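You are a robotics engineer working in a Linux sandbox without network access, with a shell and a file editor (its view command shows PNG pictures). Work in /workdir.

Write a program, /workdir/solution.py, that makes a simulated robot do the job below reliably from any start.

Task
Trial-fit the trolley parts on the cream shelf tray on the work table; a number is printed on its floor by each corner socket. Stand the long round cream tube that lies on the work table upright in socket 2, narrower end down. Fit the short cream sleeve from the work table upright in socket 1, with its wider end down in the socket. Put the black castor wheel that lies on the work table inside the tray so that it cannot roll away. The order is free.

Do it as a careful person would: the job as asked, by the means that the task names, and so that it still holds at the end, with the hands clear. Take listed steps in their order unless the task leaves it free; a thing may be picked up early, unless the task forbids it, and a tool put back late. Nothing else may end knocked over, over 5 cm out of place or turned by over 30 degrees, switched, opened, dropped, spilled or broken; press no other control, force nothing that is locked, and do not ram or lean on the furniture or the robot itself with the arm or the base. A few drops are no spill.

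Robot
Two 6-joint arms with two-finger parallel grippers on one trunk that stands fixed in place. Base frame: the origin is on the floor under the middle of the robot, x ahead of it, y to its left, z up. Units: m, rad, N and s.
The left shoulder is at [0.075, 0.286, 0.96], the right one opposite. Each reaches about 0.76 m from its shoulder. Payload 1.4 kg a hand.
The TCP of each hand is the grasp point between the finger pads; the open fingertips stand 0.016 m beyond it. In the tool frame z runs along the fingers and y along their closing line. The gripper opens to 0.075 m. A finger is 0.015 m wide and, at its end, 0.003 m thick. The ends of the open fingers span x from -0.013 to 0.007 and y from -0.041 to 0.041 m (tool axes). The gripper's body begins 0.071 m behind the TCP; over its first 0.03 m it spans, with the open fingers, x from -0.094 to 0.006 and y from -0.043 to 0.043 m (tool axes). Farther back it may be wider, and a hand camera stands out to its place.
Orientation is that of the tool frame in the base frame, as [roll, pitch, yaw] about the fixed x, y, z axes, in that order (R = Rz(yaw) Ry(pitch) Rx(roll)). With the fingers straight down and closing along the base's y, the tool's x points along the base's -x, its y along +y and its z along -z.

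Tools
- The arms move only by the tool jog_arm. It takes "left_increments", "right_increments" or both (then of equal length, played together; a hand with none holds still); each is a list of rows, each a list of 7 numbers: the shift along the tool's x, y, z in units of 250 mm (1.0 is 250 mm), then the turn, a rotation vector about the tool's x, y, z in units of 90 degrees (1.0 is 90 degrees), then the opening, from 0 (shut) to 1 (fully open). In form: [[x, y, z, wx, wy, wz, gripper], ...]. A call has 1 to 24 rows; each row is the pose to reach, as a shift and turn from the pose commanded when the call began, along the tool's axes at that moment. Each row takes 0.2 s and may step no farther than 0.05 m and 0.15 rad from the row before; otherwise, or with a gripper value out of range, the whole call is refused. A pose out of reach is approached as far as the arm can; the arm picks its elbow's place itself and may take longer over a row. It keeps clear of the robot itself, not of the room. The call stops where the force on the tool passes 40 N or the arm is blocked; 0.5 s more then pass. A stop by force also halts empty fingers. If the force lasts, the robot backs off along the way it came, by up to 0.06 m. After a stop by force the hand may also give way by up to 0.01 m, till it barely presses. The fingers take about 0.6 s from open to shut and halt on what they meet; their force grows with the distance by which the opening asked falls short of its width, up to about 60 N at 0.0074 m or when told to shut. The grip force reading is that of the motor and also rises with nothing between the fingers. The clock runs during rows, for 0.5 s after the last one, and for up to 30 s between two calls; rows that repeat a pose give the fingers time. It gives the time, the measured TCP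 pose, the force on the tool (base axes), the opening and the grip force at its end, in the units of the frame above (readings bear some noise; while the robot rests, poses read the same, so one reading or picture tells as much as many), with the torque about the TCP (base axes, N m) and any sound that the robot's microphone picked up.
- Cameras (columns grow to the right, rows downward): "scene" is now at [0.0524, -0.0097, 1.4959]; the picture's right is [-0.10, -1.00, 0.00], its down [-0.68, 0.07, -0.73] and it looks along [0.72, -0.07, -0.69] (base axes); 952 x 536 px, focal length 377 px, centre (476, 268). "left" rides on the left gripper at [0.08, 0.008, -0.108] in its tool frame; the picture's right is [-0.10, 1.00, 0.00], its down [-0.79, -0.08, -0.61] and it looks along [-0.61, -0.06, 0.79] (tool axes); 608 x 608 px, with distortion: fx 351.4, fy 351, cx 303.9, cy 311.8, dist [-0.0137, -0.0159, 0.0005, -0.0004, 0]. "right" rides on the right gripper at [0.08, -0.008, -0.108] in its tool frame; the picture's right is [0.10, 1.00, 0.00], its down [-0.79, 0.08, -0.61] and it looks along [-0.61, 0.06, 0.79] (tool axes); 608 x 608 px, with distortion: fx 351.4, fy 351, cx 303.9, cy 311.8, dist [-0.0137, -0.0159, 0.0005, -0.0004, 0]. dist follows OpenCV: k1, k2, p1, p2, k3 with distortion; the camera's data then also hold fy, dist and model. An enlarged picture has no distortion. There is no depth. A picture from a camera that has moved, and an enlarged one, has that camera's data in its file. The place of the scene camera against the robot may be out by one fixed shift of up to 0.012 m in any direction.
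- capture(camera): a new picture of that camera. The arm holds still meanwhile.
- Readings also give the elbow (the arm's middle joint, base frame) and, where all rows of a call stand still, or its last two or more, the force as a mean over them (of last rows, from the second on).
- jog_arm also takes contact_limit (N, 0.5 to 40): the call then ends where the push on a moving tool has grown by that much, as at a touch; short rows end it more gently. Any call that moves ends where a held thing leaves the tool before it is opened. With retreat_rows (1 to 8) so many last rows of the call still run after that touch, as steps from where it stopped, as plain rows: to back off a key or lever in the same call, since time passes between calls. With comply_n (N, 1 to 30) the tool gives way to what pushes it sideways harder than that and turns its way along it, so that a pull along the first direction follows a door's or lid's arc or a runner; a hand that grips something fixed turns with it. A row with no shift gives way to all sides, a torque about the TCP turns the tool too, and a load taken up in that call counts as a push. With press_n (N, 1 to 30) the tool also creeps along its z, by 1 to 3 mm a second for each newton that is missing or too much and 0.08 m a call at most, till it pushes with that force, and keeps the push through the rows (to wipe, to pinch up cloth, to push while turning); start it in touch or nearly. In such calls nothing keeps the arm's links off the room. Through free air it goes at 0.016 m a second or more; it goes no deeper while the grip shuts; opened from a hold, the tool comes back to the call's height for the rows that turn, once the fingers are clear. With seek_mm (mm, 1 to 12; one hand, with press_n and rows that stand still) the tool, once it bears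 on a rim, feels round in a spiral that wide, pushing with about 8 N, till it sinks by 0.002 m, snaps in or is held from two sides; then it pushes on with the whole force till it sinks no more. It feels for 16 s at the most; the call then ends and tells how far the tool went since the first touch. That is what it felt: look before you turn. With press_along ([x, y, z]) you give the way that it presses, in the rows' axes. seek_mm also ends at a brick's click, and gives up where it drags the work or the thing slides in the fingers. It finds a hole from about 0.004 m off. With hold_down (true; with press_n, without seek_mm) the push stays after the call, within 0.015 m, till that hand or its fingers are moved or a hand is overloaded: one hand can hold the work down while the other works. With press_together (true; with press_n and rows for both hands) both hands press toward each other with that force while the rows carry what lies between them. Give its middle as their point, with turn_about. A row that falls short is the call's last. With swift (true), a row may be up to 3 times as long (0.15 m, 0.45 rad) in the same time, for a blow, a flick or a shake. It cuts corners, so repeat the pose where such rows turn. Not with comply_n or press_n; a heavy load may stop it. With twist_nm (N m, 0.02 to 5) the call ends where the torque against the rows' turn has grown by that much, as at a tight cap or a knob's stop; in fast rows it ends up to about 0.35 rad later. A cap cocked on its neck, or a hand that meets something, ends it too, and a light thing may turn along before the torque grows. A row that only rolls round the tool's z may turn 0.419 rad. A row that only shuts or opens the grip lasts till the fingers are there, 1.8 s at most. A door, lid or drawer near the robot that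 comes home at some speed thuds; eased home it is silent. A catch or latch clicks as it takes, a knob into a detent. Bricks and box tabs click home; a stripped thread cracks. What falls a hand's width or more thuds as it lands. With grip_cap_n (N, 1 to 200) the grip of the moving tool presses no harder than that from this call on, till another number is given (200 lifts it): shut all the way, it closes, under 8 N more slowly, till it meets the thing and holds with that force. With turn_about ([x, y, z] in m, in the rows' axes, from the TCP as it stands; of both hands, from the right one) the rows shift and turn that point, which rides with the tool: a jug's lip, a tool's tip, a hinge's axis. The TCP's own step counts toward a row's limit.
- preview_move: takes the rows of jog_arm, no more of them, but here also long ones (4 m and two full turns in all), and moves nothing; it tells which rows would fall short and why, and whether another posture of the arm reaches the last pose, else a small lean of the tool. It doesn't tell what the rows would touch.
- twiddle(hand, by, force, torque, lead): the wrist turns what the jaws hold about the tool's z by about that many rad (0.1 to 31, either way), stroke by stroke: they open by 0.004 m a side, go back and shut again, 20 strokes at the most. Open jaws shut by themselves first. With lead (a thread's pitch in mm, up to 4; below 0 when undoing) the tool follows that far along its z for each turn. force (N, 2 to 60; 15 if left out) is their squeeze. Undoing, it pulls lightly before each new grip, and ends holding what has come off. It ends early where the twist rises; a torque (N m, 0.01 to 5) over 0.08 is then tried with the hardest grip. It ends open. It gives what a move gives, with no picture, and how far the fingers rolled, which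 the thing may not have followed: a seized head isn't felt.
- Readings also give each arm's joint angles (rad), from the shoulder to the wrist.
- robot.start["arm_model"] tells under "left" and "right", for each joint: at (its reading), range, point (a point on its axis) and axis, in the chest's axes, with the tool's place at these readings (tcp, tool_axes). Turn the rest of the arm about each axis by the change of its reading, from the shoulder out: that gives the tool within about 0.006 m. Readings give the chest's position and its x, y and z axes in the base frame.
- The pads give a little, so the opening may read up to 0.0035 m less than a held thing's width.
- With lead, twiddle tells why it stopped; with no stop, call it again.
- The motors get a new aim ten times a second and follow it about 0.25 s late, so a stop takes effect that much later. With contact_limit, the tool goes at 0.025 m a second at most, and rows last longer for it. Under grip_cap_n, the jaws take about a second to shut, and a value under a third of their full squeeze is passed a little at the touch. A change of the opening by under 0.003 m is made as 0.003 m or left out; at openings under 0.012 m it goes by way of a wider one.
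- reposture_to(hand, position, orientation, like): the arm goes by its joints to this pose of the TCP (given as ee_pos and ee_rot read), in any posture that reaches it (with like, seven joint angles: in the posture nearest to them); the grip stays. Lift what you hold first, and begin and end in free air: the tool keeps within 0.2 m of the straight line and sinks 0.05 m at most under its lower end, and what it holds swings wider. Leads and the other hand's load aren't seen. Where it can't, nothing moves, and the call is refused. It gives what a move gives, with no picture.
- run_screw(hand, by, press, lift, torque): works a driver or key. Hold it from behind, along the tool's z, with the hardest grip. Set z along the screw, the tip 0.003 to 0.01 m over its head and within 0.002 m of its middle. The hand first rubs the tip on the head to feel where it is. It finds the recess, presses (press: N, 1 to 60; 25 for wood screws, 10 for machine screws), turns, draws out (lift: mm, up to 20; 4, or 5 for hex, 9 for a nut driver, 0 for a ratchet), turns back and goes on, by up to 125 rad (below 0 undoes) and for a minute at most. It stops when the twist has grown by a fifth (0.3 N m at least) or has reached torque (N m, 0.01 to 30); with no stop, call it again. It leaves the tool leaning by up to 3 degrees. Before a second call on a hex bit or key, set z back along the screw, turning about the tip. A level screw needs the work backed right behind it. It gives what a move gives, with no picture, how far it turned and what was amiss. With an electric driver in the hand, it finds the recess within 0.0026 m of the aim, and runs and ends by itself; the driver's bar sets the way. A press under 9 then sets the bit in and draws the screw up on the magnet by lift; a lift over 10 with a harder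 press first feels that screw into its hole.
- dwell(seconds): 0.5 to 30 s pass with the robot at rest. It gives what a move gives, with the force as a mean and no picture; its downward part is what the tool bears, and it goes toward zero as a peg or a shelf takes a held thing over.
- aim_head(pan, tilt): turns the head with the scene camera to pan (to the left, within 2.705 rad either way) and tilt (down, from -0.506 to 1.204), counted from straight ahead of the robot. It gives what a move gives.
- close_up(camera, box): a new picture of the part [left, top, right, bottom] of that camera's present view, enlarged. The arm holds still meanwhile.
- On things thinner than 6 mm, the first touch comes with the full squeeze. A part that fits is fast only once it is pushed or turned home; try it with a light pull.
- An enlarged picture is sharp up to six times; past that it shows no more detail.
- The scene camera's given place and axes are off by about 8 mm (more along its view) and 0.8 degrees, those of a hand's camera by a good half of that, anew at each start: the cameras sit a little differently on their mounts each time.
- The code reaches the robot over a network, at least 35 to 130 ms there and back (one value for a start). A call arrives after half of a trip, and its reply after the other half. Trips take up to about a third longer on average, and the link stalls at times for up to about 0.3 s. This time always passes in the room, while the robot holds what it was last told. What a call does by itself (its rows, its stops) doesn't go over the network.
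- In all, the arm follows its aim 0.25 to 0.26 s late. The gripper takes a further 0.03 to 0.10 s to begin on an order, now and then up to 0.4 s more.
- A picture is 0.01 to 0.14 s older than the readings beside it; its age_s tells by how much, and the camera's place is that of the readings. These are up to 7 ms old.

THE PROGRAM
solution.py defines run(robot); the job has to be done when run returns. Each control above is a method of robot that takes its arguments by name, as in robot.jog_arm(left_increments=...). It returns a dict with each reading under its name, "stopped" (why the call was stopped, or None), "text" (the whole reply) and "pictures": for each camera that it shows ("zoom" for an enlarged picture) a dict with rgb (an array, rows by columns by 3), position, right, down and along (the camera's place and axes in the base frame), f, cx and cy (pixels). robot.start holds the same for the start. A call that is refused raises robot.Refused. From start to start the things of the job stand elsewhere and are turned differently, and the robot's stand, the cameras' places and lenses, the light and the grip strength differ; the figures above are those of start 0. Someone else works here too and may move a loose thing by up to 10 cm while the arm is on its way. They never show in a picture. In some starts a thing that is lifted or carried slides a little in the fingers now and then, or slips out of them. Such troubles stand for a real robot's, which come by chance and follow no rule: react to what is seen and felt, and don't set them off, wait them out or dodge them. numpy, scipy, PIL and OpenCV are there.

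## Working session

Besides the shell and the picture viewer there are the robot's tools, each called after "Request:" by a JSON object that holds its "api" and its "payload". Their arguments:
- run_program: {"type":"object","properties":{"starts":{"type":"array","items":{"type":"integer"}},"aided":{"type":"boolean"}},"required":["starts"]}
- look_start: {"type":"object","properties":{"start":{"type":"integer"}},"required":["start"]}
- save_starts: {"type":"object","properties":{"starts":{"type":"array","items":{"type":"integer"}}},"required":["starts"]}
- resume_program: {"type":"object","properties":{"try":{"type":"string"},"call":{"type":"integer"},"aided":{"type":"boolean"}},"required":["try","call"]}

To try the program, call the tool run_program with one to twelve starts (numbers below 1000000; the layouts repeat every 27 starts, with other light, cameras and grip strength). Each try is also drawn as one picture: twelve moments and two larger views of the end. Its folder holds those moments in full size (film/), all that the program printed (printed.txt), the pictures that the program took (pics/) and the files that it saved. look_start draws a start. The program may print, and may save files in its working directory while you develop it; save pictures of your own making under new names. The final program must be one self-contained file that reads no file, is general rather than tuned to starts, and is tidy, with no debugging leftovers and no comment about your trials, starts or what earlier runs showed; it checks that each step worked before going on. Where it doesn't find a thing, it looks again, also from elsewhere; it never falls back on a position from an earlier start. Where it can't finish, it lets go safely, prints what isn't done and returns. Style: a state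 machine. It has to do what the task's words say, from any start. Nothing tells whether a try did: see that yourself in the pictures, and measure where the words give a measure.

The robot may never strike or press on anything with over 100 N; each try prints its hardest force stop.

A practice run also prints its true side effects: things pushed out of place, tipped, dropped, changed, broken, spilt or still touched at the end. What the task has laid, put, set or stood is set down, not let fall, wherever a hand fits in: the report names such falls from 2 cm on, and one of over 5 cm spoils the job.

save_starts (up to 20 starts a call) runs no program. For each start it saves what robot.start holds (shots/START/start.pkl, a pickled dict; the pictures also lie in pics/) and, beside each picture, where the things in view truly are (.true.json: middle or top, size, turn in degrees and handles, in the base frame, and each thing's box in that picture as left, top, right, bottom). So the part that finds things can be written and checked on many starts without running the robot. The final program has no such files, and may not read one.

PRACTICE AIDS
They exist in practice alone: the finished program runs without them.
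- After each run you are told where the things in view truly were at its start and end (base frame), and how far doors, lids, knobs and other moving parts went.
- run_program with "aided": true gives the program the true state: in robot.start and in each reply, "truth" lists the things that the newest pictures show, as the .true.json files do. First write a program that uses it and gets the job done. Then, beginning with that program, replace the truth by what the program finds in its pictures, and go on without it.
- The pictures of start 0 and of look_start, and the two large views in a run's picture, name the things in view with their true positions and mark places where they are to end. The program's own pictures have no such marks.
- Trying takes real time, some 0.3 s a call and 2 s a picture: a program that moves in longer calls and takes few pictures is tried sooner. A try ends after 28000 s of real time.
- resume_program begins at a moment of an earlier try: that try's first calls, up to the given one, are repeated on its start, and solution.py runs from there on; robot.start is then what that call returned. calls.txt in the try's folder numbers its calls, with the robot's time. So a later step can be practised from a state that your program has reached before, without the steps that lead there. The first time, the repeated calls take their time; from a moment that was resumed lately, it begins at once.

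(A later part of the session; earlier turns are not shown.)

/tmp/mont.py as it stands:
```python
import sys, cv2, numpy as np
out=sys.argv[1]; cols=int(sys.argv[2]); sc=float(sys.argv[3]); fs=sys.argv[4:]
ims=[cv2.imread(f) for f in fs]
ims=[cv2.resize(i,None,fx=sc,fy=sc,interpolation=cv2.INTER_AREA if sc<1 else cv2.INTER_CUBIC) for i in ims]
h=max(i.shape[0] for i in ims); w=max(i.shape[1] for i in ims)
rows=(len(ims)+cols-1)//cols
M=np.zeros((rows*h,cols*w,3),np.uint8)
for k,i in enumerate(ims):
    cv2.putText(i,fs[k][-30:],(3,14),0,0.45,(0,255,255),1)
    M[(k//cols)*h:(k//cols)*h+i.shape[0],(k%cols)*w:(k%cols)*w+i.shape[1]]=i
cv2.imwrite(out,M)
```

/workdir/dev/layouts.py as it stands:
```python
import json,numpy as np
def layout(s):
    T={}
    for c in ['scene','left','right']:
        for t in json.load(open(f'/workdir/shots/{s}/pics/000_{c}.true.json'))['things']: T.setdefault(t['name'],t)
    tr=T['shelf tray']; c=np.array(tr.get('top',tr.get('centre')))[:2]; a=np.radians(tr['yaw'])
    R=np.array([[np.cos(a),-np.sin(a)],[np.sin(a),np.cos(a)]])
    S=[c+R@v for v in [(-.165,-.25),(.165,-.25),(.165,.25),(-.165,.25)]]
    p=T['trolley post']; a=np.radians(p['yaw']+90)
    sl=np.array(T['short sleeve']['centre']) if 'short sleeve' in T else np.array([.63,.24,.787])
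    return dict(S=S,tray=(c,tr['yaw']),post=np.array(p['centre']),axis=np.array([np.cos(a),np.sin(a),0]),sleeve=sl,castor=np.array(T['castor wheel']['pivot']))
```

```bash
cd /workdir && for s in 29 49; do grep 'TRY\|depth\|TROUBLE\|blocked$\|move' runs/020_start$s/log.txt | sed 's/skew.*//; s/by readings.*true//' | cut -c1-150; done;  grep 'miss rtz\|TRY' runs/020_start29/log.txt | sed 's/skew.*//' | head -24
```

```text
[15] move short sleeve left [0.05 0.01 0.79 0.   1.  ] [485.9, -173.9, 785.0] True
[53] TRY 4 1.3 was -0.4 end rtz [-8.7, 0.4, 38.0] (-37.5, 3, [0.492, -0.174, 0.785])
[70] TRY 0 1.3 was 2.5 end rtz [8.6, 1.7, -1.1] (-0.5, 4, [0.493, -0.176, 0.785])
[87] TRY 4 -1.3 was 0.2 end rtz [-2.6, 0.3, 55.6] (-57.5, 1, [0.493, -0.176, 0.785])
[104] TRY 0 -1.3 was -1.2 end rtz [-0.5, -1.3, -12.5] (12.5, 2, [0.493, -0.176, 0.785])
[118] TRY 4 2 was 2.1 end rtz [-3.3, 2.1, 54.1] (-54.5, 1, [0.493, -0.175, 0.785])
[135] TRY 0 2 was 2.0 end rtz [5.0, 1.6, -0.6] (-0.5, 4, [0.493, -0.176, 0.785])
[152] TRY 4 -2 was 1.0 end rtz [-5.5, 0.4, 49.1] (-49.5, 2, [0.493, -0.176, 0.785])
[169] TRY 0 -2 was -2.9 end rtz [5.8, -3.2, -0.4] (-0.5, 4, [0.494, -0.177, 0.785])
[180] TRY 4 0 was -0.2 end rtz [-5.5, -0.4, 43.2] (-43.5, 2, [0.494, -0.177, 0.785])
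[191]   depth 0.89 [0.2, -0.9, 15.6] radial -0.8  (15.5, 2, [0.493, -0.176, 0.785])
[194]   depth 0.89 [0.2, -0.8, 16.1] radial -0.7  (16.5, 1, [0.493, -0.175, 0.785])
[197]   depth 0.68 [0.7, -0.9, 18.3] radial -1.1  (17.5, 0, [0.493, -0.175, 0.785])
[200]   depth 0.69 [0.5, -0.7, 20.3] radial -0.8  (19.5, 0, [0.493, -0.175, 0.785])
[246] move long tube right [0.06 0.   1.22 0.   1.  ] [759.9, -205.3, 785.0] True
[277] TRY 4 1.3 was 1.6 end rtz [-1.1, 1.7, -9.0] (9.0, 4, [0.765, -0.207, 0.785])
[281] TROUBLE the socket isn't where it was seen
[20] move short sleeve left [0.05 0.01 0.61 0.   1.  ] [424.3, 193.1, 785.0] True
[54] TRY 4 1.3 was 1.6 end rtz [-0.7, 0.6, -16.5] (15.5, 3, [0.425, 0.192, 0.785])
[62] TRY 0 1.3 was 0.9 end rtz [12.9, 3.1, -0.8] (-0.5, 3, [0.424, 0.192, 0.785])
[73] TRY 4 -1.3 was -1.4 end rtz [-0.9, -0.6, -16.6] (15.5, 2, [0.424, 0.191, 0.785])
[81] TRY 0 -1.3 was -1.6 end rtz [-0.2, -1.2, -16.3] (15.5, 2, [0.422, 0.191, 0.785])
[98] TRY 4 2 was 2.5 end rtz [-0.5, 1.4, -16.6] (15.5, 3, [0.42, 0.192, 0.785])
[115] TRY 0 2 was 2.7 end rtz [11.9, 3.2, -0.7] (-0.5, 3, [0.422, 0.191, 0.785])
[126] TRY 4 -2 was -1.6 end rtz [-0.4, -1.0, -16.3] (15.5, 2, [0.422, 0.19, 0.785])
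[134] TRY 0 -2 was -2.0 end rtz [12.4, -2.6, -1.1] (-0.5, 4, [0.423, 0.187, 0.785])
[148] TRY 4 0 was 0.1 end rtz [-1.2, -0.2, -16.6] (15.5, 1, [0.422, 0.187, 0.785])
[150]   depth 0.62 [7.4, 10.0, 9.8] radial -12.3  (15.5, 1, [0.422, 0.187, 0.785])
[153]   depth 0.62 [7.5, 9.8, 10.6] radial -12.2  (16.5, 1, [0.423, 0.187, 0.785])
[156]   depth 0.67 [7.5, 9.4, 13.7] radial -12.0  (19.5, 0, [0.423, 0.187, 0.785])
[159]   depth 0.66 [7.6, 9.4, 15.1] radial -12.0  (20.5, 0, [0.425, 0.186, 0.785])
[162]   depth 0.69 [7.3, 9.0, 15.5] radial -11.5  (20.5, 0, [0.427, 0.186, 0.785])
[165]   depth 0.71 [7.2, 8.9, 15.7] radial -11.3  (20.5, 0, [0.433, 0.184, 0.785])
[168]   depth 0.66 [7.0, 8.8, 15.8] radial -11.2  (20.5, 0, [0.435, 0.183, 0.785])
[185] move long tube right [0.15 0.   2.09 0.2  0.  ] [530.0, -245.0, 777.5] False
[231] move long tube right [0.06 0.   1.22 0.   1.  ] [442.7, -145.3, 785.0] True
[260] TRY 4 1.3 was 1.0 end rtz [0.9, 0.5, -9.2] (13.0, 6, [0.443, -0.147, 0.785])
[268] TRY 0 1.3 was 1.3 end rtz [-0.1, 0.6, -9.6] (9.0, 0, [0.439, -0.147, 0.785])
[276] TRY 4 -1.3 was -1.2 end rtz [5.9, -3.3, -0.3] (0.0, 2, [0.441, -0.146, 0.785])
[284] TRY 0 -1.3 was -1.5 end rtz [5.7, -2.7, -0.6] (0.0, 2, [0.441, -0.146, 0.785])
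[301] TRY 4 2 was 2.7 end rtz [-0.3, 1.2, -10.2] (10.0, 4, [0.441, -0.146, 0.785])
[309] TRY 0 2 was 1.9 end rtz [-0.2, 1.2, -9.2] (9.0, 0, [0.439, -0.146, 0.785])
[320] TRY 4 -2 was -1.8 end rtz [0.1, -1.0, -10.0] (10.0, 4, [0.437, -0.147, 0.785])
[328] TRY 0 -2 was -1.8 end rtz [6.5, -2.5, -0.6] (0.0, 2, [0.435, -0.148, 0.785])
[339] TRY 4 0 was -0.3 end rtz [0.0, -0.1, -15.9] (16.0, 4, [0.435, -0.148, 0.785])
[341]   depth 0.86 [-0.6, 0.3, 15.0] radial 0.6  (16.0, 4, [0.435, -0.148, 0.785])
[344]   depth 0.86 [-0.5, 0.2, 15.8] radial 0.5  (16.0, 3, [0.436, -0.147, 0.785])
[347]   depth 0.88 [-0.4, -0.0, 17.9] radial 0.4  (18.0, 0, [0.439, -0.145, 0.785])
[350]   depth 0.81 [-0.8, -0.0, 19.6] radial 0.8  (20.0, 0, [0.441, -0.145, 0.785])
[353]   depth 0.9 [-1.3, 0.0, 19.9] radial 1.3  (20.0, 0, [0.442, -0.144, 0.785])
[34]   miss rtz [-10.0, -1.5, 29.0] [3.7, 1.8, -0.0] 
[37]   miss rtz [0.1, -4.5, 15.6] [0.3, 0.0, -0.0] 
[40]   miss rtz [0.9, -1.3, 54.4] [1.0, 1.5, -0.0] 
[43]   miss rtz [0.8, -1.3, 54.3] [1.2, 1.6, -0.0] 
[46]   miss rtz [-1.8, -1.0, 51.8] [1.5, 1.9, -0.0] 
[49]   miss rtz [-1.2, -0.8, 53.0] [1.7, 1.7, -0.0] 
[52]   miss rtz [-2.0, -0.4, 51.0] [1.8, 1.8, -0.0] 
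[53] TRY 4 1.3 was -0.4 end rtz [-8.7, 0.4, 38.0] (-37.5, 3, [0.492, -0.174, 0.785])
[57]   miss rtz [-4.3, 2.1, 11.4] [0.2, 0.1, -0.0] 
[60]   miss rtz [-1.7, 2.5, 13.4] [-0.1, -0.4, 0.0] 
[63]   miss rtz [-0.7, 2.2, 14.7] [-0.3, -0.5, 0.0] 
[66]   miss rtz [-4.1, 2.0, 6.6] [0.1, 0.1, -0.0] 
[69]   miss rtz [-0.9, 2.5, 11.3] [-0.0, -0.1, 0.0] 
[70] TRY 0 1.3 was 2.5 end rtz [8.6, 1.7, -1.1] (-0.5, 4, [0.493, -0.176, 0.785])
[74]   miss rtz [-4.0, 1.7, 46.2] [1.8, 2.2, -0.0] 
[77]   miss rtz [-2.7, 1.7, 46.8] [1.8, 2.3, -0.0] 
[80]   miss rtz [-4.5, 1.5, 42.7] [2.2, 2.6, -0.0] 
[83]   miss rtz [-7.3, 1.3, 35.3] [2.6, 3.1, -0.0] 
[86]   miss rtz [-9.2, 0.2, 31.5] [3.3, 3.3, -0.0] 
[87] TRY 4 -1.3 was 0.2 end rtz [-2.6, 0.3, 55.6] (-57.5, 1, [0.493, -0.176, 0.785])
[91]   miss rtz [-7.4, -2.7, 0.3] [0.8, 0.8, -0.0] 
[94]   miss rtz [-3.8, -2.3, 8.6] [1.0, 0.5, -0.0] 
[97]   miss rtz [-0.2, -2.2, 14.9] [-0.5, -1.3, 0.0] 
[100]   miss rtz [-0.5, -3.7, 16.0] [-0.6, -0.5, 0.0] 
```

```bash
cd /workdir && awk -F'[][]' '$2>=28 && $2<=44' runs/020_start29/log.txt | cut -c1-170; awk -F'[][]' '$2>=143 && $2<=153' runs/020_start49/log.txt | cut -c1-170; python /tmp/mont.py /tmp/m.png 4 0.45 runs/020_start49/snap/147_* runs/020_start49/snap/150_*
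```

```text
[28].    jog 24 [107.1, -126.3, 40.0] miss [1.3, 2.0, 8.3] [-5.1, 1.8, -0.9]
[29].    jog 24 [22.9, -170.5, 9.5] miss [2.9, 1.0, 11.6] [0.2, 0.3, -0.1]
[30].    jog 24 [-70.8, -151.3, -15.9] miss [8.7, 7.8, 12.4] [-1.7, 2.3, 0.6]
[31].    jog 4 [-8.7, -7.8, -30.4] miss [-1.8, 1.9, -13.3] [-3.3, 2.9, -1.7]
[32].    jog 3 [1.8, -1.9, 13.3] miss [1.1, -1.3, 8.4] [-2.9, 3.2, -0.3]
[33].    jog 2 [-1.1, 1.3, -8.4] miss [-1.1, 0.6, -6.8] [-1.7, 1.7, -1.6]
[34]   held (0.77, [33.7, -0.5, 42.4], [0.1, 0.1, -0.1]) 0.025
[34]   sight Tray (0.89, [-11.4, 0.3, 1.5], [0.9, -3.1, -0.9])
[34]   miss rtz [-10.0, -1.5, 29.0] [3.7, 1.8, -0.0] skew [-1.7, -0.1, 1.6] [-1.7, 1.7, -1.6]
[34] == LINE_UP
[35].    jog 13 [6.1, -2.9, -12.3] miss [-1.6, -1.5, -1.1] [4.1, -4.9, 0.1]
[37]   held (0.8, [33.7, -0.5, 42.3], [0.0, -0.4, -0.0]) 0.025
[37]   sight Tray (0.85, [-0.1, 2.3, 0.1], [0.0, -0.1, -0.0])
[37]   miss rtz [0.1, -4.5, 15.6] [0.3, 0.0, -0.0] skew [-1.8, 0.3, 1.7] [4.1, -4.9, 0.1]
[38].    jog 13 [5.0, 3.3, -6.4] miss [-1.3, -1.5, 43.9] [-2.8, 2.3, -0.2]
[40]   held (0.8, [33.6, -0.5, 42.4], [0.1, 0.3, -0.1]) 0.025
[40]   sight Tray (0.87, [2.1, 0.8, -0.1], [-0.1, 0.6, 0.1])
[40]   miss rtz [0.9, -1.3, 54.4] [1.0, 1.5, -0.0] skew [-1.6, 0.1, 1.6] [-2.8, 2.3, -0.2]
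[41].    jog 11 [0.8, 2.5, -45.4] miss [-0.8, -2.3, 45.5] [-2.6, 2.0, 0.2]
[43]   held (0.82, [33.6, -0.5, 42.4], [-0.1, 0.2, 0.1]) 0.025
[43]   sight Tray (0.88, [-0.2, 0.1, -0.1], [-0.0, 0.3, 0.0])
[43]   miss rtz [0.8, -1.3, 54.3] [1.2, 1.6, -0.0] skew [-1.6, 0.2, 1.6] [-2.6, 2.0, 0.2]
[44].    jog 11 [0.8, 2.5, -45.2] miss [-2.0, -0.8, 42.5] [-3.2, 2.9, 0.0]
[144]   held (0.79, [31.1, -0.2, 43.5], [0.1, 0.2, -0.1]) 0.0251
[144]   sight Tray (0.77, [-0.4, -0.6, 0.0], [-0.3, -0.1, 0.2])
[144]   miss rtz [-2.0, 1.2, 8.7] [1.4, 3.8, -0.0] skew [-2.0, 1.5, 1.4] [-0.2, 0.1, 2.3]
[145].    jog 14 [-0.8, -0.8, 0.3] miss [-0.5, 0.1, -0.1] [-0.3, 0.0, 2.5]
[147]   held (0.79, [31.1, -0.2, 43.5], [0.0, 0.4, -0.0]) 0.0251
[147]   sight Tray (0.76, [0.1, -0.1, -0.1], [-0.1, -0.3, 0.1])
[147]   miss rtz [-2.9, 0.1, 9.0] [1.5, 4.0, -0.0] skew [-2.1, 1.7, 1.4] [-0.3, 0.0, 2.5]
[148].    jog 19 [0.2, 0.0, -27.0] miss [0.8, -0.4, 1.4] [0.6, 0.5, 3.0]
[148] TRY 4 0 was 0.1 end rtz [-1.2, -0.2, -16.6] (15.5, 1, [0.422, 0.187, 0.785])
[148] == PUSH_HOME
[150]   held (0.82, [30.6, -0.1, 43.9], [0.0, -0.3, -0.0]) 0.0251
[150]   depth 0.62 [7.4, 10.0, 9.8] radial -12.3 by readings [-0.0, 0.3, 16.5] true (15.5, 1, [0.422, 0.187, 0.785])
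[151].    jog 24 [-0.0, -0.0, -4.0] miss [0.5, 0.3, 2.9] [-3.2, 0.5, 6.0]
[151]   pushed 8 [0.5, 0.3, -1.1]
[153]   held (0.83, [30.7, -0.1, 43.8], [-0.0, 0.1, 0.0]) 0.0251
[153]   depth 0.62 [7.5, 9.8, 10.6] radial -12.2 by readings [0.2, -0.4, 17.5] true (16.5, 1, [0.423, 0.187, 0.785])
```

View /tmp/m.png

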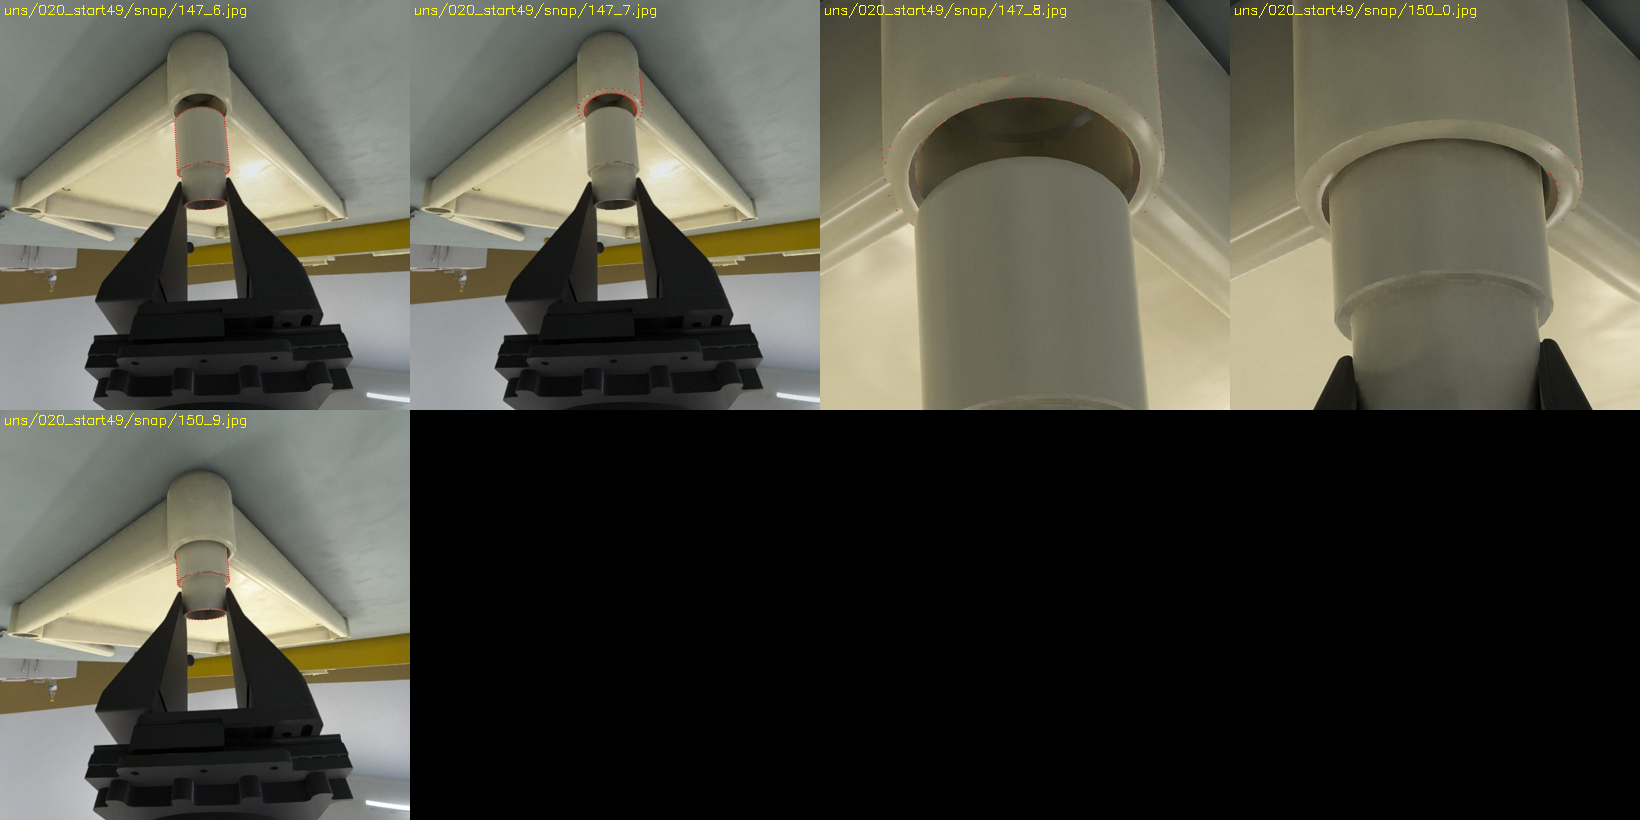

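```bash
cd /workdir && grep ' hold ' runs/020_start*/log.txt runs/019_start*/log.txt | cut -c1-120 | head; cat dev/t4.py; grep -h 'pushed\|depth' runs/020_start49/log.txt | tail -11 | cut -c1-150
```

```text
runs/020_start29/log.txt:[27]   hold [33.3, 23.0] [-4.1, 4.2, 33.9]
runs/020_start29/log.txt:[257]   hold [42.5, 15.1] [-3.5, -0.7, 43.2]
runs/020_start49/log.txt:[37]   hold [94.9, 22.3] [-4.6, 2.7, 34.1]
runs/020_start49/log.txt:[244]   hold [55.5, 21.7] [-1.9, -1.6, 42.6]
runs/019_start2/log.txt:[26]   hold [28.9, 23.5] [-2.3, 2.0, 34.8]
runs/019_start2/log.txt:[179]   hold [39.9, 18.5] [-4.3, -1.1, 42.2]
runs/019_start2/log.txt:[262]   hold [45.2, 19.3] [-2.3, -0.6, 44.1]
runs/019_start2/log.txt:[326]   hold [50.3, 21.2] [-4.7, -1.2, 44.2]
runs/019_start2/log.txt:[391]   hold [61.0, 14.5] [-5.7, -1.4, 42.9]
runs/019_start2/log.txt:[484]   hold [43.4, 23.5] [-3.6, -0.9, 44.5]
from dbg import *
from layouts import layout
def scene_of(s):
    L=layout(s); tray=Body(Tray(),np.append(L['tray'][0],RIM),Rz(np.radians(L['tray'][1])))
    h=np.arctan2(L['axis'][1],L['axis'][0]); sl=L['sleeve'] if s not in (0,23) else {0:[.63,.24],23:[.697,.377]}[s]
    parts={POST:Body(POST,L['post']-.17*L['axis'],leaning(h,np.pi/2)),SLEEVE:Body(SLEEVE,np.array([*sl[:2],TABLE]),np.eye(3)),CASTOR:Body(CASTOR,L['castor'],leaning(h+1.17,0.52))}
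    # table edge: 0.15 in front of the castor
    n=np.array([np.cos(h+.593),np.sin(h+.593)])
    bare=((GRID-L['castor'][:2])@n>-0.15)&(GRID[...,0]>0.17)
    return Scene(tray,{1:0,2:1,3:2,4:3},parts,bare)
if __name__=='__main__':
  for s in map(int,sys.argv[1:]):
    sc=scene_of(s); pulled=np.zeros(3); out=[]; t0=time.time()
    for shape in (CASTOR,SLEEVE,POST):
        P=Planner(sc)
        if shape is not CASTOR and not P.can_fit(shape,P.NEED):
            sh=next(P.tray_shifts([shape],pulled),None)
            if sh is None: out.append('NOSHIFT'); continue
            g=P.tray_grip(sh); out.append(f'TRAY{sh[:2].round(2)}{"LR"[g[0]] if g else "NOGRIP"}'); pulled+=sh
            for k,b in sc.parts.items():
                if P.rides(b): sc.parts[k]=b.moved(sh)
            sc.tray=sc.tray.moved(sh)
        for n in range(4):
            m=Planner(sc).next_move(shape)
            if m is None: out.append(shape.name[:2]+' NONE'); break
            G=GRASPS[shape][m.grasp]; a=m.hold_at_part.carried_by(m.part); b=m.hold_at_target.carried_by(m.target); L=LINKAGES[m.arm]
            ob=sc.others(shape); r1=route(L,L.rest,a.moved(-APPROACH*a.axis),.07,ob+[m.part]); r2=route(L,a.moved(LIFT*UP),b.moved(.05*UP if m.fits else LIFT*UP),.035,ob,m.part.inside(a)); r3=route(L,b.moved(-APPROACH*b.axis),L.rest,.06,ob+[m.target])
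            out.append(f'{shape.name[:2]}:{"LR"[m.arm]}{G[0]*1000:.0f}/{np.degrees(G[2]):.0f}'+('' if m.fits else f'>{m.target.origin[:2].round(2)}{np.degrees(m.target.heading):.0f}{"T" if m.target.origin[2]-rest_height(shape,m.target.lean)>.765 else ""}')+'('+','.join(str(len(r)) if r else 'XXX' for r in (r1,r2,r3))+')')
            sc.parts[shape]=m.target
            if m.fits or (shape is CASTOR and P.rides(m.target)): break
    print(s,' '.join(out).replace('0.','.'),f'{time.time()-t0:.0f}s',flush=True)
[166]   pushed 24 [2.3, -1.6, -0.4]
[168]   depth 0.66 [7.0, 8.8, 15.8] radial -11.2 by readings [-7.2, -11.0, 21.8] true (20.5, 0, [0.435, 0.183, 0.785])
[341]   depth 0.86 [-0.6, 0.3, 15.0] radial 0.6 by readings [-0.9, 0.4, 15.9] true (16.0, 4, [0.435, -0.148, 0.785])
[342]   pushed 8 [0.3, 0.5, -0.9]
[344]   depth 0.86 [-0.5, 0.2, 15.8] radial 0.5 by readings [-2.5, 0.5, 16.8] true (16.0, 3, [0.436, -0.147, 0.785])
[345]   pushed 11 [0.3, 0.2, -1.9]
[347]   depth 0.88 [-0.4, -0.0, 17.9] radial 0.4 by readings [-5.2, 1.2, 18.8] true (18.0, 0, [0.439, -0.145, 0.785])
[348]   pushed 14 [1.5, 0.6, -2.1]
[350]   depth 0.81 [-0.8, -0.0, 19.6] radial 0.8 by readings [-7.1, 1.9, 20.9] true (20.0, 0, [0.441, -0.145, 0.785])
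[351]   pushed 17 [1.0, 0.6, -0.3]
[353]   depth 0.9 [-1.3, 0.0, 19.9] radial 1.3 by readings [-8.7, 2.3, 21.3] true (20.0, 0, [0.442, -0.144, 0.785])
```

```bash
cd /workdir/dev && wc -l src/*.py devtail.py && cat src/00_head.py src/10_shapes.py
```

```text
   64 src/00_head.py
  203 src/10_shapes.py
  239 src/20_vision.py
  260 src/30_survey.py
  134 src/40_kinematics.py
  209 src/50_plan.py
  209 src/60_arm.py
  329 src/70_job.py
   44 devtail.py
 1691 total
"""Trial-fit the trolley parts on the shelf tray.

The head camera surveys the table before every step. The step is planned from that survey, and the
camera on the working hand guides each grasp and each fit. All things are found by fitting the
outlines of their shapes to edges in the pictures.
"""
import itertools
from dataclasses import dataclass, field, replace
from enum import Enum, auto

import cv2
import numpy as np
from scipy.optimize import least_squares
from scipy.spatial.transform import Rotation

TABLE = 0.76
FLOOR = TABLE + 0.011
RIM = TABLE + 0.045
SOCKET_DEPTH = 0.02
SNUG_DEPTH = 0.016  # a tube slides in this far; the rest takes a firm push
UP = np.array([0.0, 0.0, 1.0])
FLAT = np.array([1.0, 1.0, 0.0])


def norm(v):
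    return np.linalg.norm(v, axis=-1)


def unit(v):
    return v / np.maximum(norm(v), 1e-12)[..., None]


def turn_by(vector):
    vector = np.asarray(vector, float)
    return Rotation.from_rotvec(vector.reshape(-1, 3)).as_matrix().reshape(*vector.shape, 3)


def turn_about(axis, angle):
    """Rotation about the x (0), y (1) or z (2) axis; `angle` may be an array."""
    return turn_by(np.multiply.outer(angle, np.eye(3)[axis]))


def turn_vector(rotation):
    return Rotation.from_matrix(rotation).as_rotvec()


def angle_between(a, b):
    return np.arctan2(norm(np.cross(a, b)), a @ b)


def turn_onto(a, b):
    """The smallest rotation that takes direction a to direction b."""
    return turn_by(unit(np.cross(a, b) + np.cross(a, [6e-10, 8e-10, 0.0])) * angle_between(a, b))


def leaning(heading, lean):
    """A frame whose z leans from the vertical toward `heading`, with its x pointing downhill."""
    return turn_about(2, heading) @ turn_about(1, lean)


def circle(count):
    return np.arange(count) * 2 * np.pi / count


# ---------------------------------------------------------------- shapes of the things

def slab_distance(a, b):
    """Signed distance to a region bounded in two ways, from the signed distances to each bound."""
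    return np.hypot(np.maximum(a, 0), np.maximum(b, 0)) + np.minimum(np.maximum(a, b), 0)


def ring_edges(radius, height, polarity, count=36):
    """Points, tangents and polarity on a circle; polarity 1 means darker inside, seen from above."""
    angle = circle(count)
    c, s, zero = np.cos(angle), np.sin(angle), np.zeros(count)
    return np.stack([radius * c, radius * s, zero + height], 1), np.stack([-s, c, zero], 1), zero + polarity


def line_edges(start, end, polarity=0):
    way = np.subtract(end, start)
    count = int(np.clip(norm(way) / 0.0015, 6, 110))
    along = (np.arange(count)[:, None] + 0.5) / count
    return start + along * way, np.tile(unit(way), (count, 1)), np.full(count, polarity)


def side_edges(radius, low, high, eye):
    """The two outlines of a cylinder about z."""
    spread = np.arccos(min(radius / max(np.hypot(eye[0], eye[1]), 1e-6), 1.0))
    sides = [np.arctan2(eye[1], eye[0]) + s * spread for s in (-1, 1)]
    feet = [np.array([radius * np.cos(a), radius * np.sin(a), 0.0]) for a in sides]
    return [line_edges(foot + (low + 0.0012) * UP, foot + (high - 0.0012) * UP) for foot in feet]


def gather(pieces):
    groups = np.concatenate([np.full(len(piece[0]), i) for i, piece in enumerate(pieces)])
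    return (*(np.concatenate(column) for column in zip(*pieces)), groups)


class Shape:
    bulge = 0.0  # how far pieces that the shape leaves out may stand out of it
    faint = 0.04  # the least contrast of its edges
    play = 0.0  # how far its edges may be from where the shape has them


class Round(Shape):
    """A stack of cylinders (radius, from, to) about z, with circles (radius, height, polarity) that show as edges."""

    def __init__(self, name, barrels, rings=()):
        self.name, self.barrels, self.rings = name, barrels, rings
        self.length = barrels[-1][2]
        self.radius = max(barrel[0] for barrel in barrels)
        low, high = barrels[0][1] + self.radius, self.length - self.radius
        self.spine = np.linspace(low, max(low, high), 2 + int(self.length / 0.025))[:, None] * UP
        self.skin = np.vstack([ring_edges(radius, height, 0, 16)[0] for radius, low, high in barrels
                               for height in np.linspace(low, high, 2 + int((high - low) / 0.008))])

    def distance(self, p):
        r = np.hypot(p[..., 0], p[..., 1])
        return np.min([slab_distance(r - radius, np.abs(p[..., 2] - (low + high) / 2) - (high - low) / 2)
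                       for radius, low, high in self.barrels], 0)

    def edges(self, eye):
        pieces = [ring_edges(radius, height, polarity * np.sign(eye[2] - height))
                  for radius, height, polarity in self.rings
                  if not polarity or abs(eye[2] - height) > 0.25 * norm(eye[:2])]
        for barrel in self.barrels:
            pieces += side_edges(*barrel, eye)
        return gather(pieces)


class Wheel(Round):
    """A black twin wheel about its middle, with a white ring on each face. Its hood and stem are left out."""
    bulge, faint, play = 0.02, 0.15, 0.001

    def edges(self, eye):
        near = np.sign(eye[2])
        pieces = [ring_edges(self.radius, -near * 0.016, near), *side_edges(self.radius, -0.018, 0.018, eye)]
        if abs(eye[2]) > self.length + 0.15 * norm(eye[:2]):
            pieces += [ring_edges(0.0222, near * 0.0213, -near), ring_edges(0.0155, near * 0.0213, near)]
        else:
            pieces += [ring_edges(self.radius, near * self.length, 0)]
        return gather(pieces)


POST = Round("long tube", ((0.0156, 0, 0.02), (0.0175, 0.02, 0.34)),
             ((0.0156, 0, 0), (0.0138, 0, 1), (0.0175, 0.02, 0), (0.0175, 0.34, 0)))
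SLEEVE = Round("short sleeve", ((0.0156, 0.0005, 0.0335), (0.0129, 0.0335, 0.0535)),
               ((0.0156, 0.0005, 0), (0.0156, 0.0335, 0), (0.0129, 0.0535, 0), (0.0117, 0.0535, 1)))
CASTOR = Wheel("castor wheel", ((0.0252, -0.021, 0.021),))
SOCKET_NUMBER = {SLEEVE: 1, POST: 2}


class Tray(Shape):
    """The tray about the middle of its rim, or about one socket, whose edges alone are then used."""
    CORNERS = np.array([[-0.165, -0.25, 0], [0.165, -0.25, 0], [0.165, 0.25, 0], [-0.165, 0.25, 0]])
    BORE, MOUTH, CHAMFER, BOSS, WALL = 0.0162, 0.0171, 0.0012, 0.021, 0.0083

    def __init__(self, corner=None):
        self.corners = range(4) if corner is None else [corner]
        self.about = np.zeros(3) if corner is None else self.CORNERS[corner]

    def outline(self, p):
        """Level distance from the line through the four sockets, negative inside."""
        beyond = np.abs(p + self.about) - self.CORNERS[2]
        return slab_distance(beyond[..., 0], beyond[..., 1])

    def distance(self, p):
        r = norm((np.abs(p + self.about) - self.CORNERS[2])[..., :2])
        z, outline = p[..., 2], self.outline(p)
        wall = np.hypot(outline - self.WALL, np.maximum(z + self.WALL + 0.001, 0)) - self.WALL
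        boss = slab_distance(r - self.BOSS + 0.001, z + 0.001) - 0.001
        solid = np.minimum(np.minimum(wall, boss), slab_distance(outline, z - FLOOR + RIM))
        bore = np.maximum(r - self.BORE - np.maximum(z + self.CHAMFER, 0), -SOCKET_DEPTH - z)
        return np.maximum(solid, -bore)

    def edges(self, eye):
        pieces = []
        for place in self.CORNERS[self.corners] - self.about:
            own = [ring_edges(self.MOUTH, 0, 1, 48), ring_edges(self.BORE, -self.CHAMFER, 1, 48),
                   ring_edges(0.0207, -0.0004, 0), *side_edges(self.BOSS, -0.03, -0.001, eye - place)]
            pieces += [(points + place, *rest) for points, *rest in own]
        return gather(pieces)


class Fingers(Shape):
    """The two fingers in the tool frame, `gap` apart."""
    OUTLINE = np.array([[-46.2, 0.7, -40.0], [-18.7, 0.7, 2.0], [-5.0, 0.7, 16.9], [6.0, 0.7, 15.6],
                        [6.0, 3.1, 15.0], [6.0, 8.0, -12.0], [6.0, 23.0, -48.0]]) / 1000

    def __init__(self, gap):
        self.outlines = [(self.OUTLINE + [0, gap / 2, 0]) * [1, side, 1] for side in (-1, 1)]

    def distance(self, p):
        return np.ones(p.shape[:-1])

    def edges(self, eye):
        return gather([line_edges(a, b, polarity) for outline, polarity in zip(self.outlines, (1, -1))
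                       for a, b in zip(outline, outline[1:])])


@dataclass
class Body:
    """A shape at a place; `support` tells for each group of its edges how well the pictures showed it."""
    shape: object
    origin: np.ndarray
    rotation: np.ndarray
    support: dict = field(default_factory=dict)

    @property
    def axis(self):
        return self.rotation[:, 2]

    @property
    def quality(self):
        return float(np.mean(list(self.support.values()))) if self.support else 0.0

    @property
    def lean(self):
        return angle_between(self.axis, UP)

    @property
    def heading(self):
        return np.arctan2(self.axis[1], self.axis[0])

    def local(self, points):
        return (points - self.origin) @ self.rotation

    def world(self, points):
        return points @ self.rotation.T + self.origin

    def distance(self, points):
        return self.shape.distance(self.local(points))

    def moved(self, shift, turn=np.eye(3), about=None):
        about = self.origin if about is None else about
        return Body(self.shape, about + turn @ (self.origin - about) + shift, turn @ self.rotation, self.support)

    def inside(self, frame):
        """This body as seen from the frame of another."""
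        return Body(self.shape, frame.local(self.origin), frame.rotation.T @ self.rotation, self.support)

    def carried_by(self, frame):
        """The reverse of `inside`."""
        return Body(self.shape, frame.world(self.origin), frame.rotation @ self.rotation, self.support)


def pose(origin, rotation):
    return Body(None, np.array(origin, float), rotation)


def socket_of(tray, corner):
    return Body(Tray(corner), tray.world(Tray.CORNERS[corner]), tray.rotation)


def seated(shape, socket, depth=SOCKET_DEPTH):
    return Body(shape, socket.origin - depth * UP, np.eye(3))


def ground_under(tray, points):
    return np.where(tray.shape.outline(tray.local(points)) < 0, FLOOR, TABLE)


def rest_height(shape, lean):
    """Height of a part's origin over the ground that it rests on, with its axis leaning by `lean`."""
    return max(radius * np.sin(lean) - height * np.cos(lean) for radius, *ends in shape.barrels for height in ends)
```

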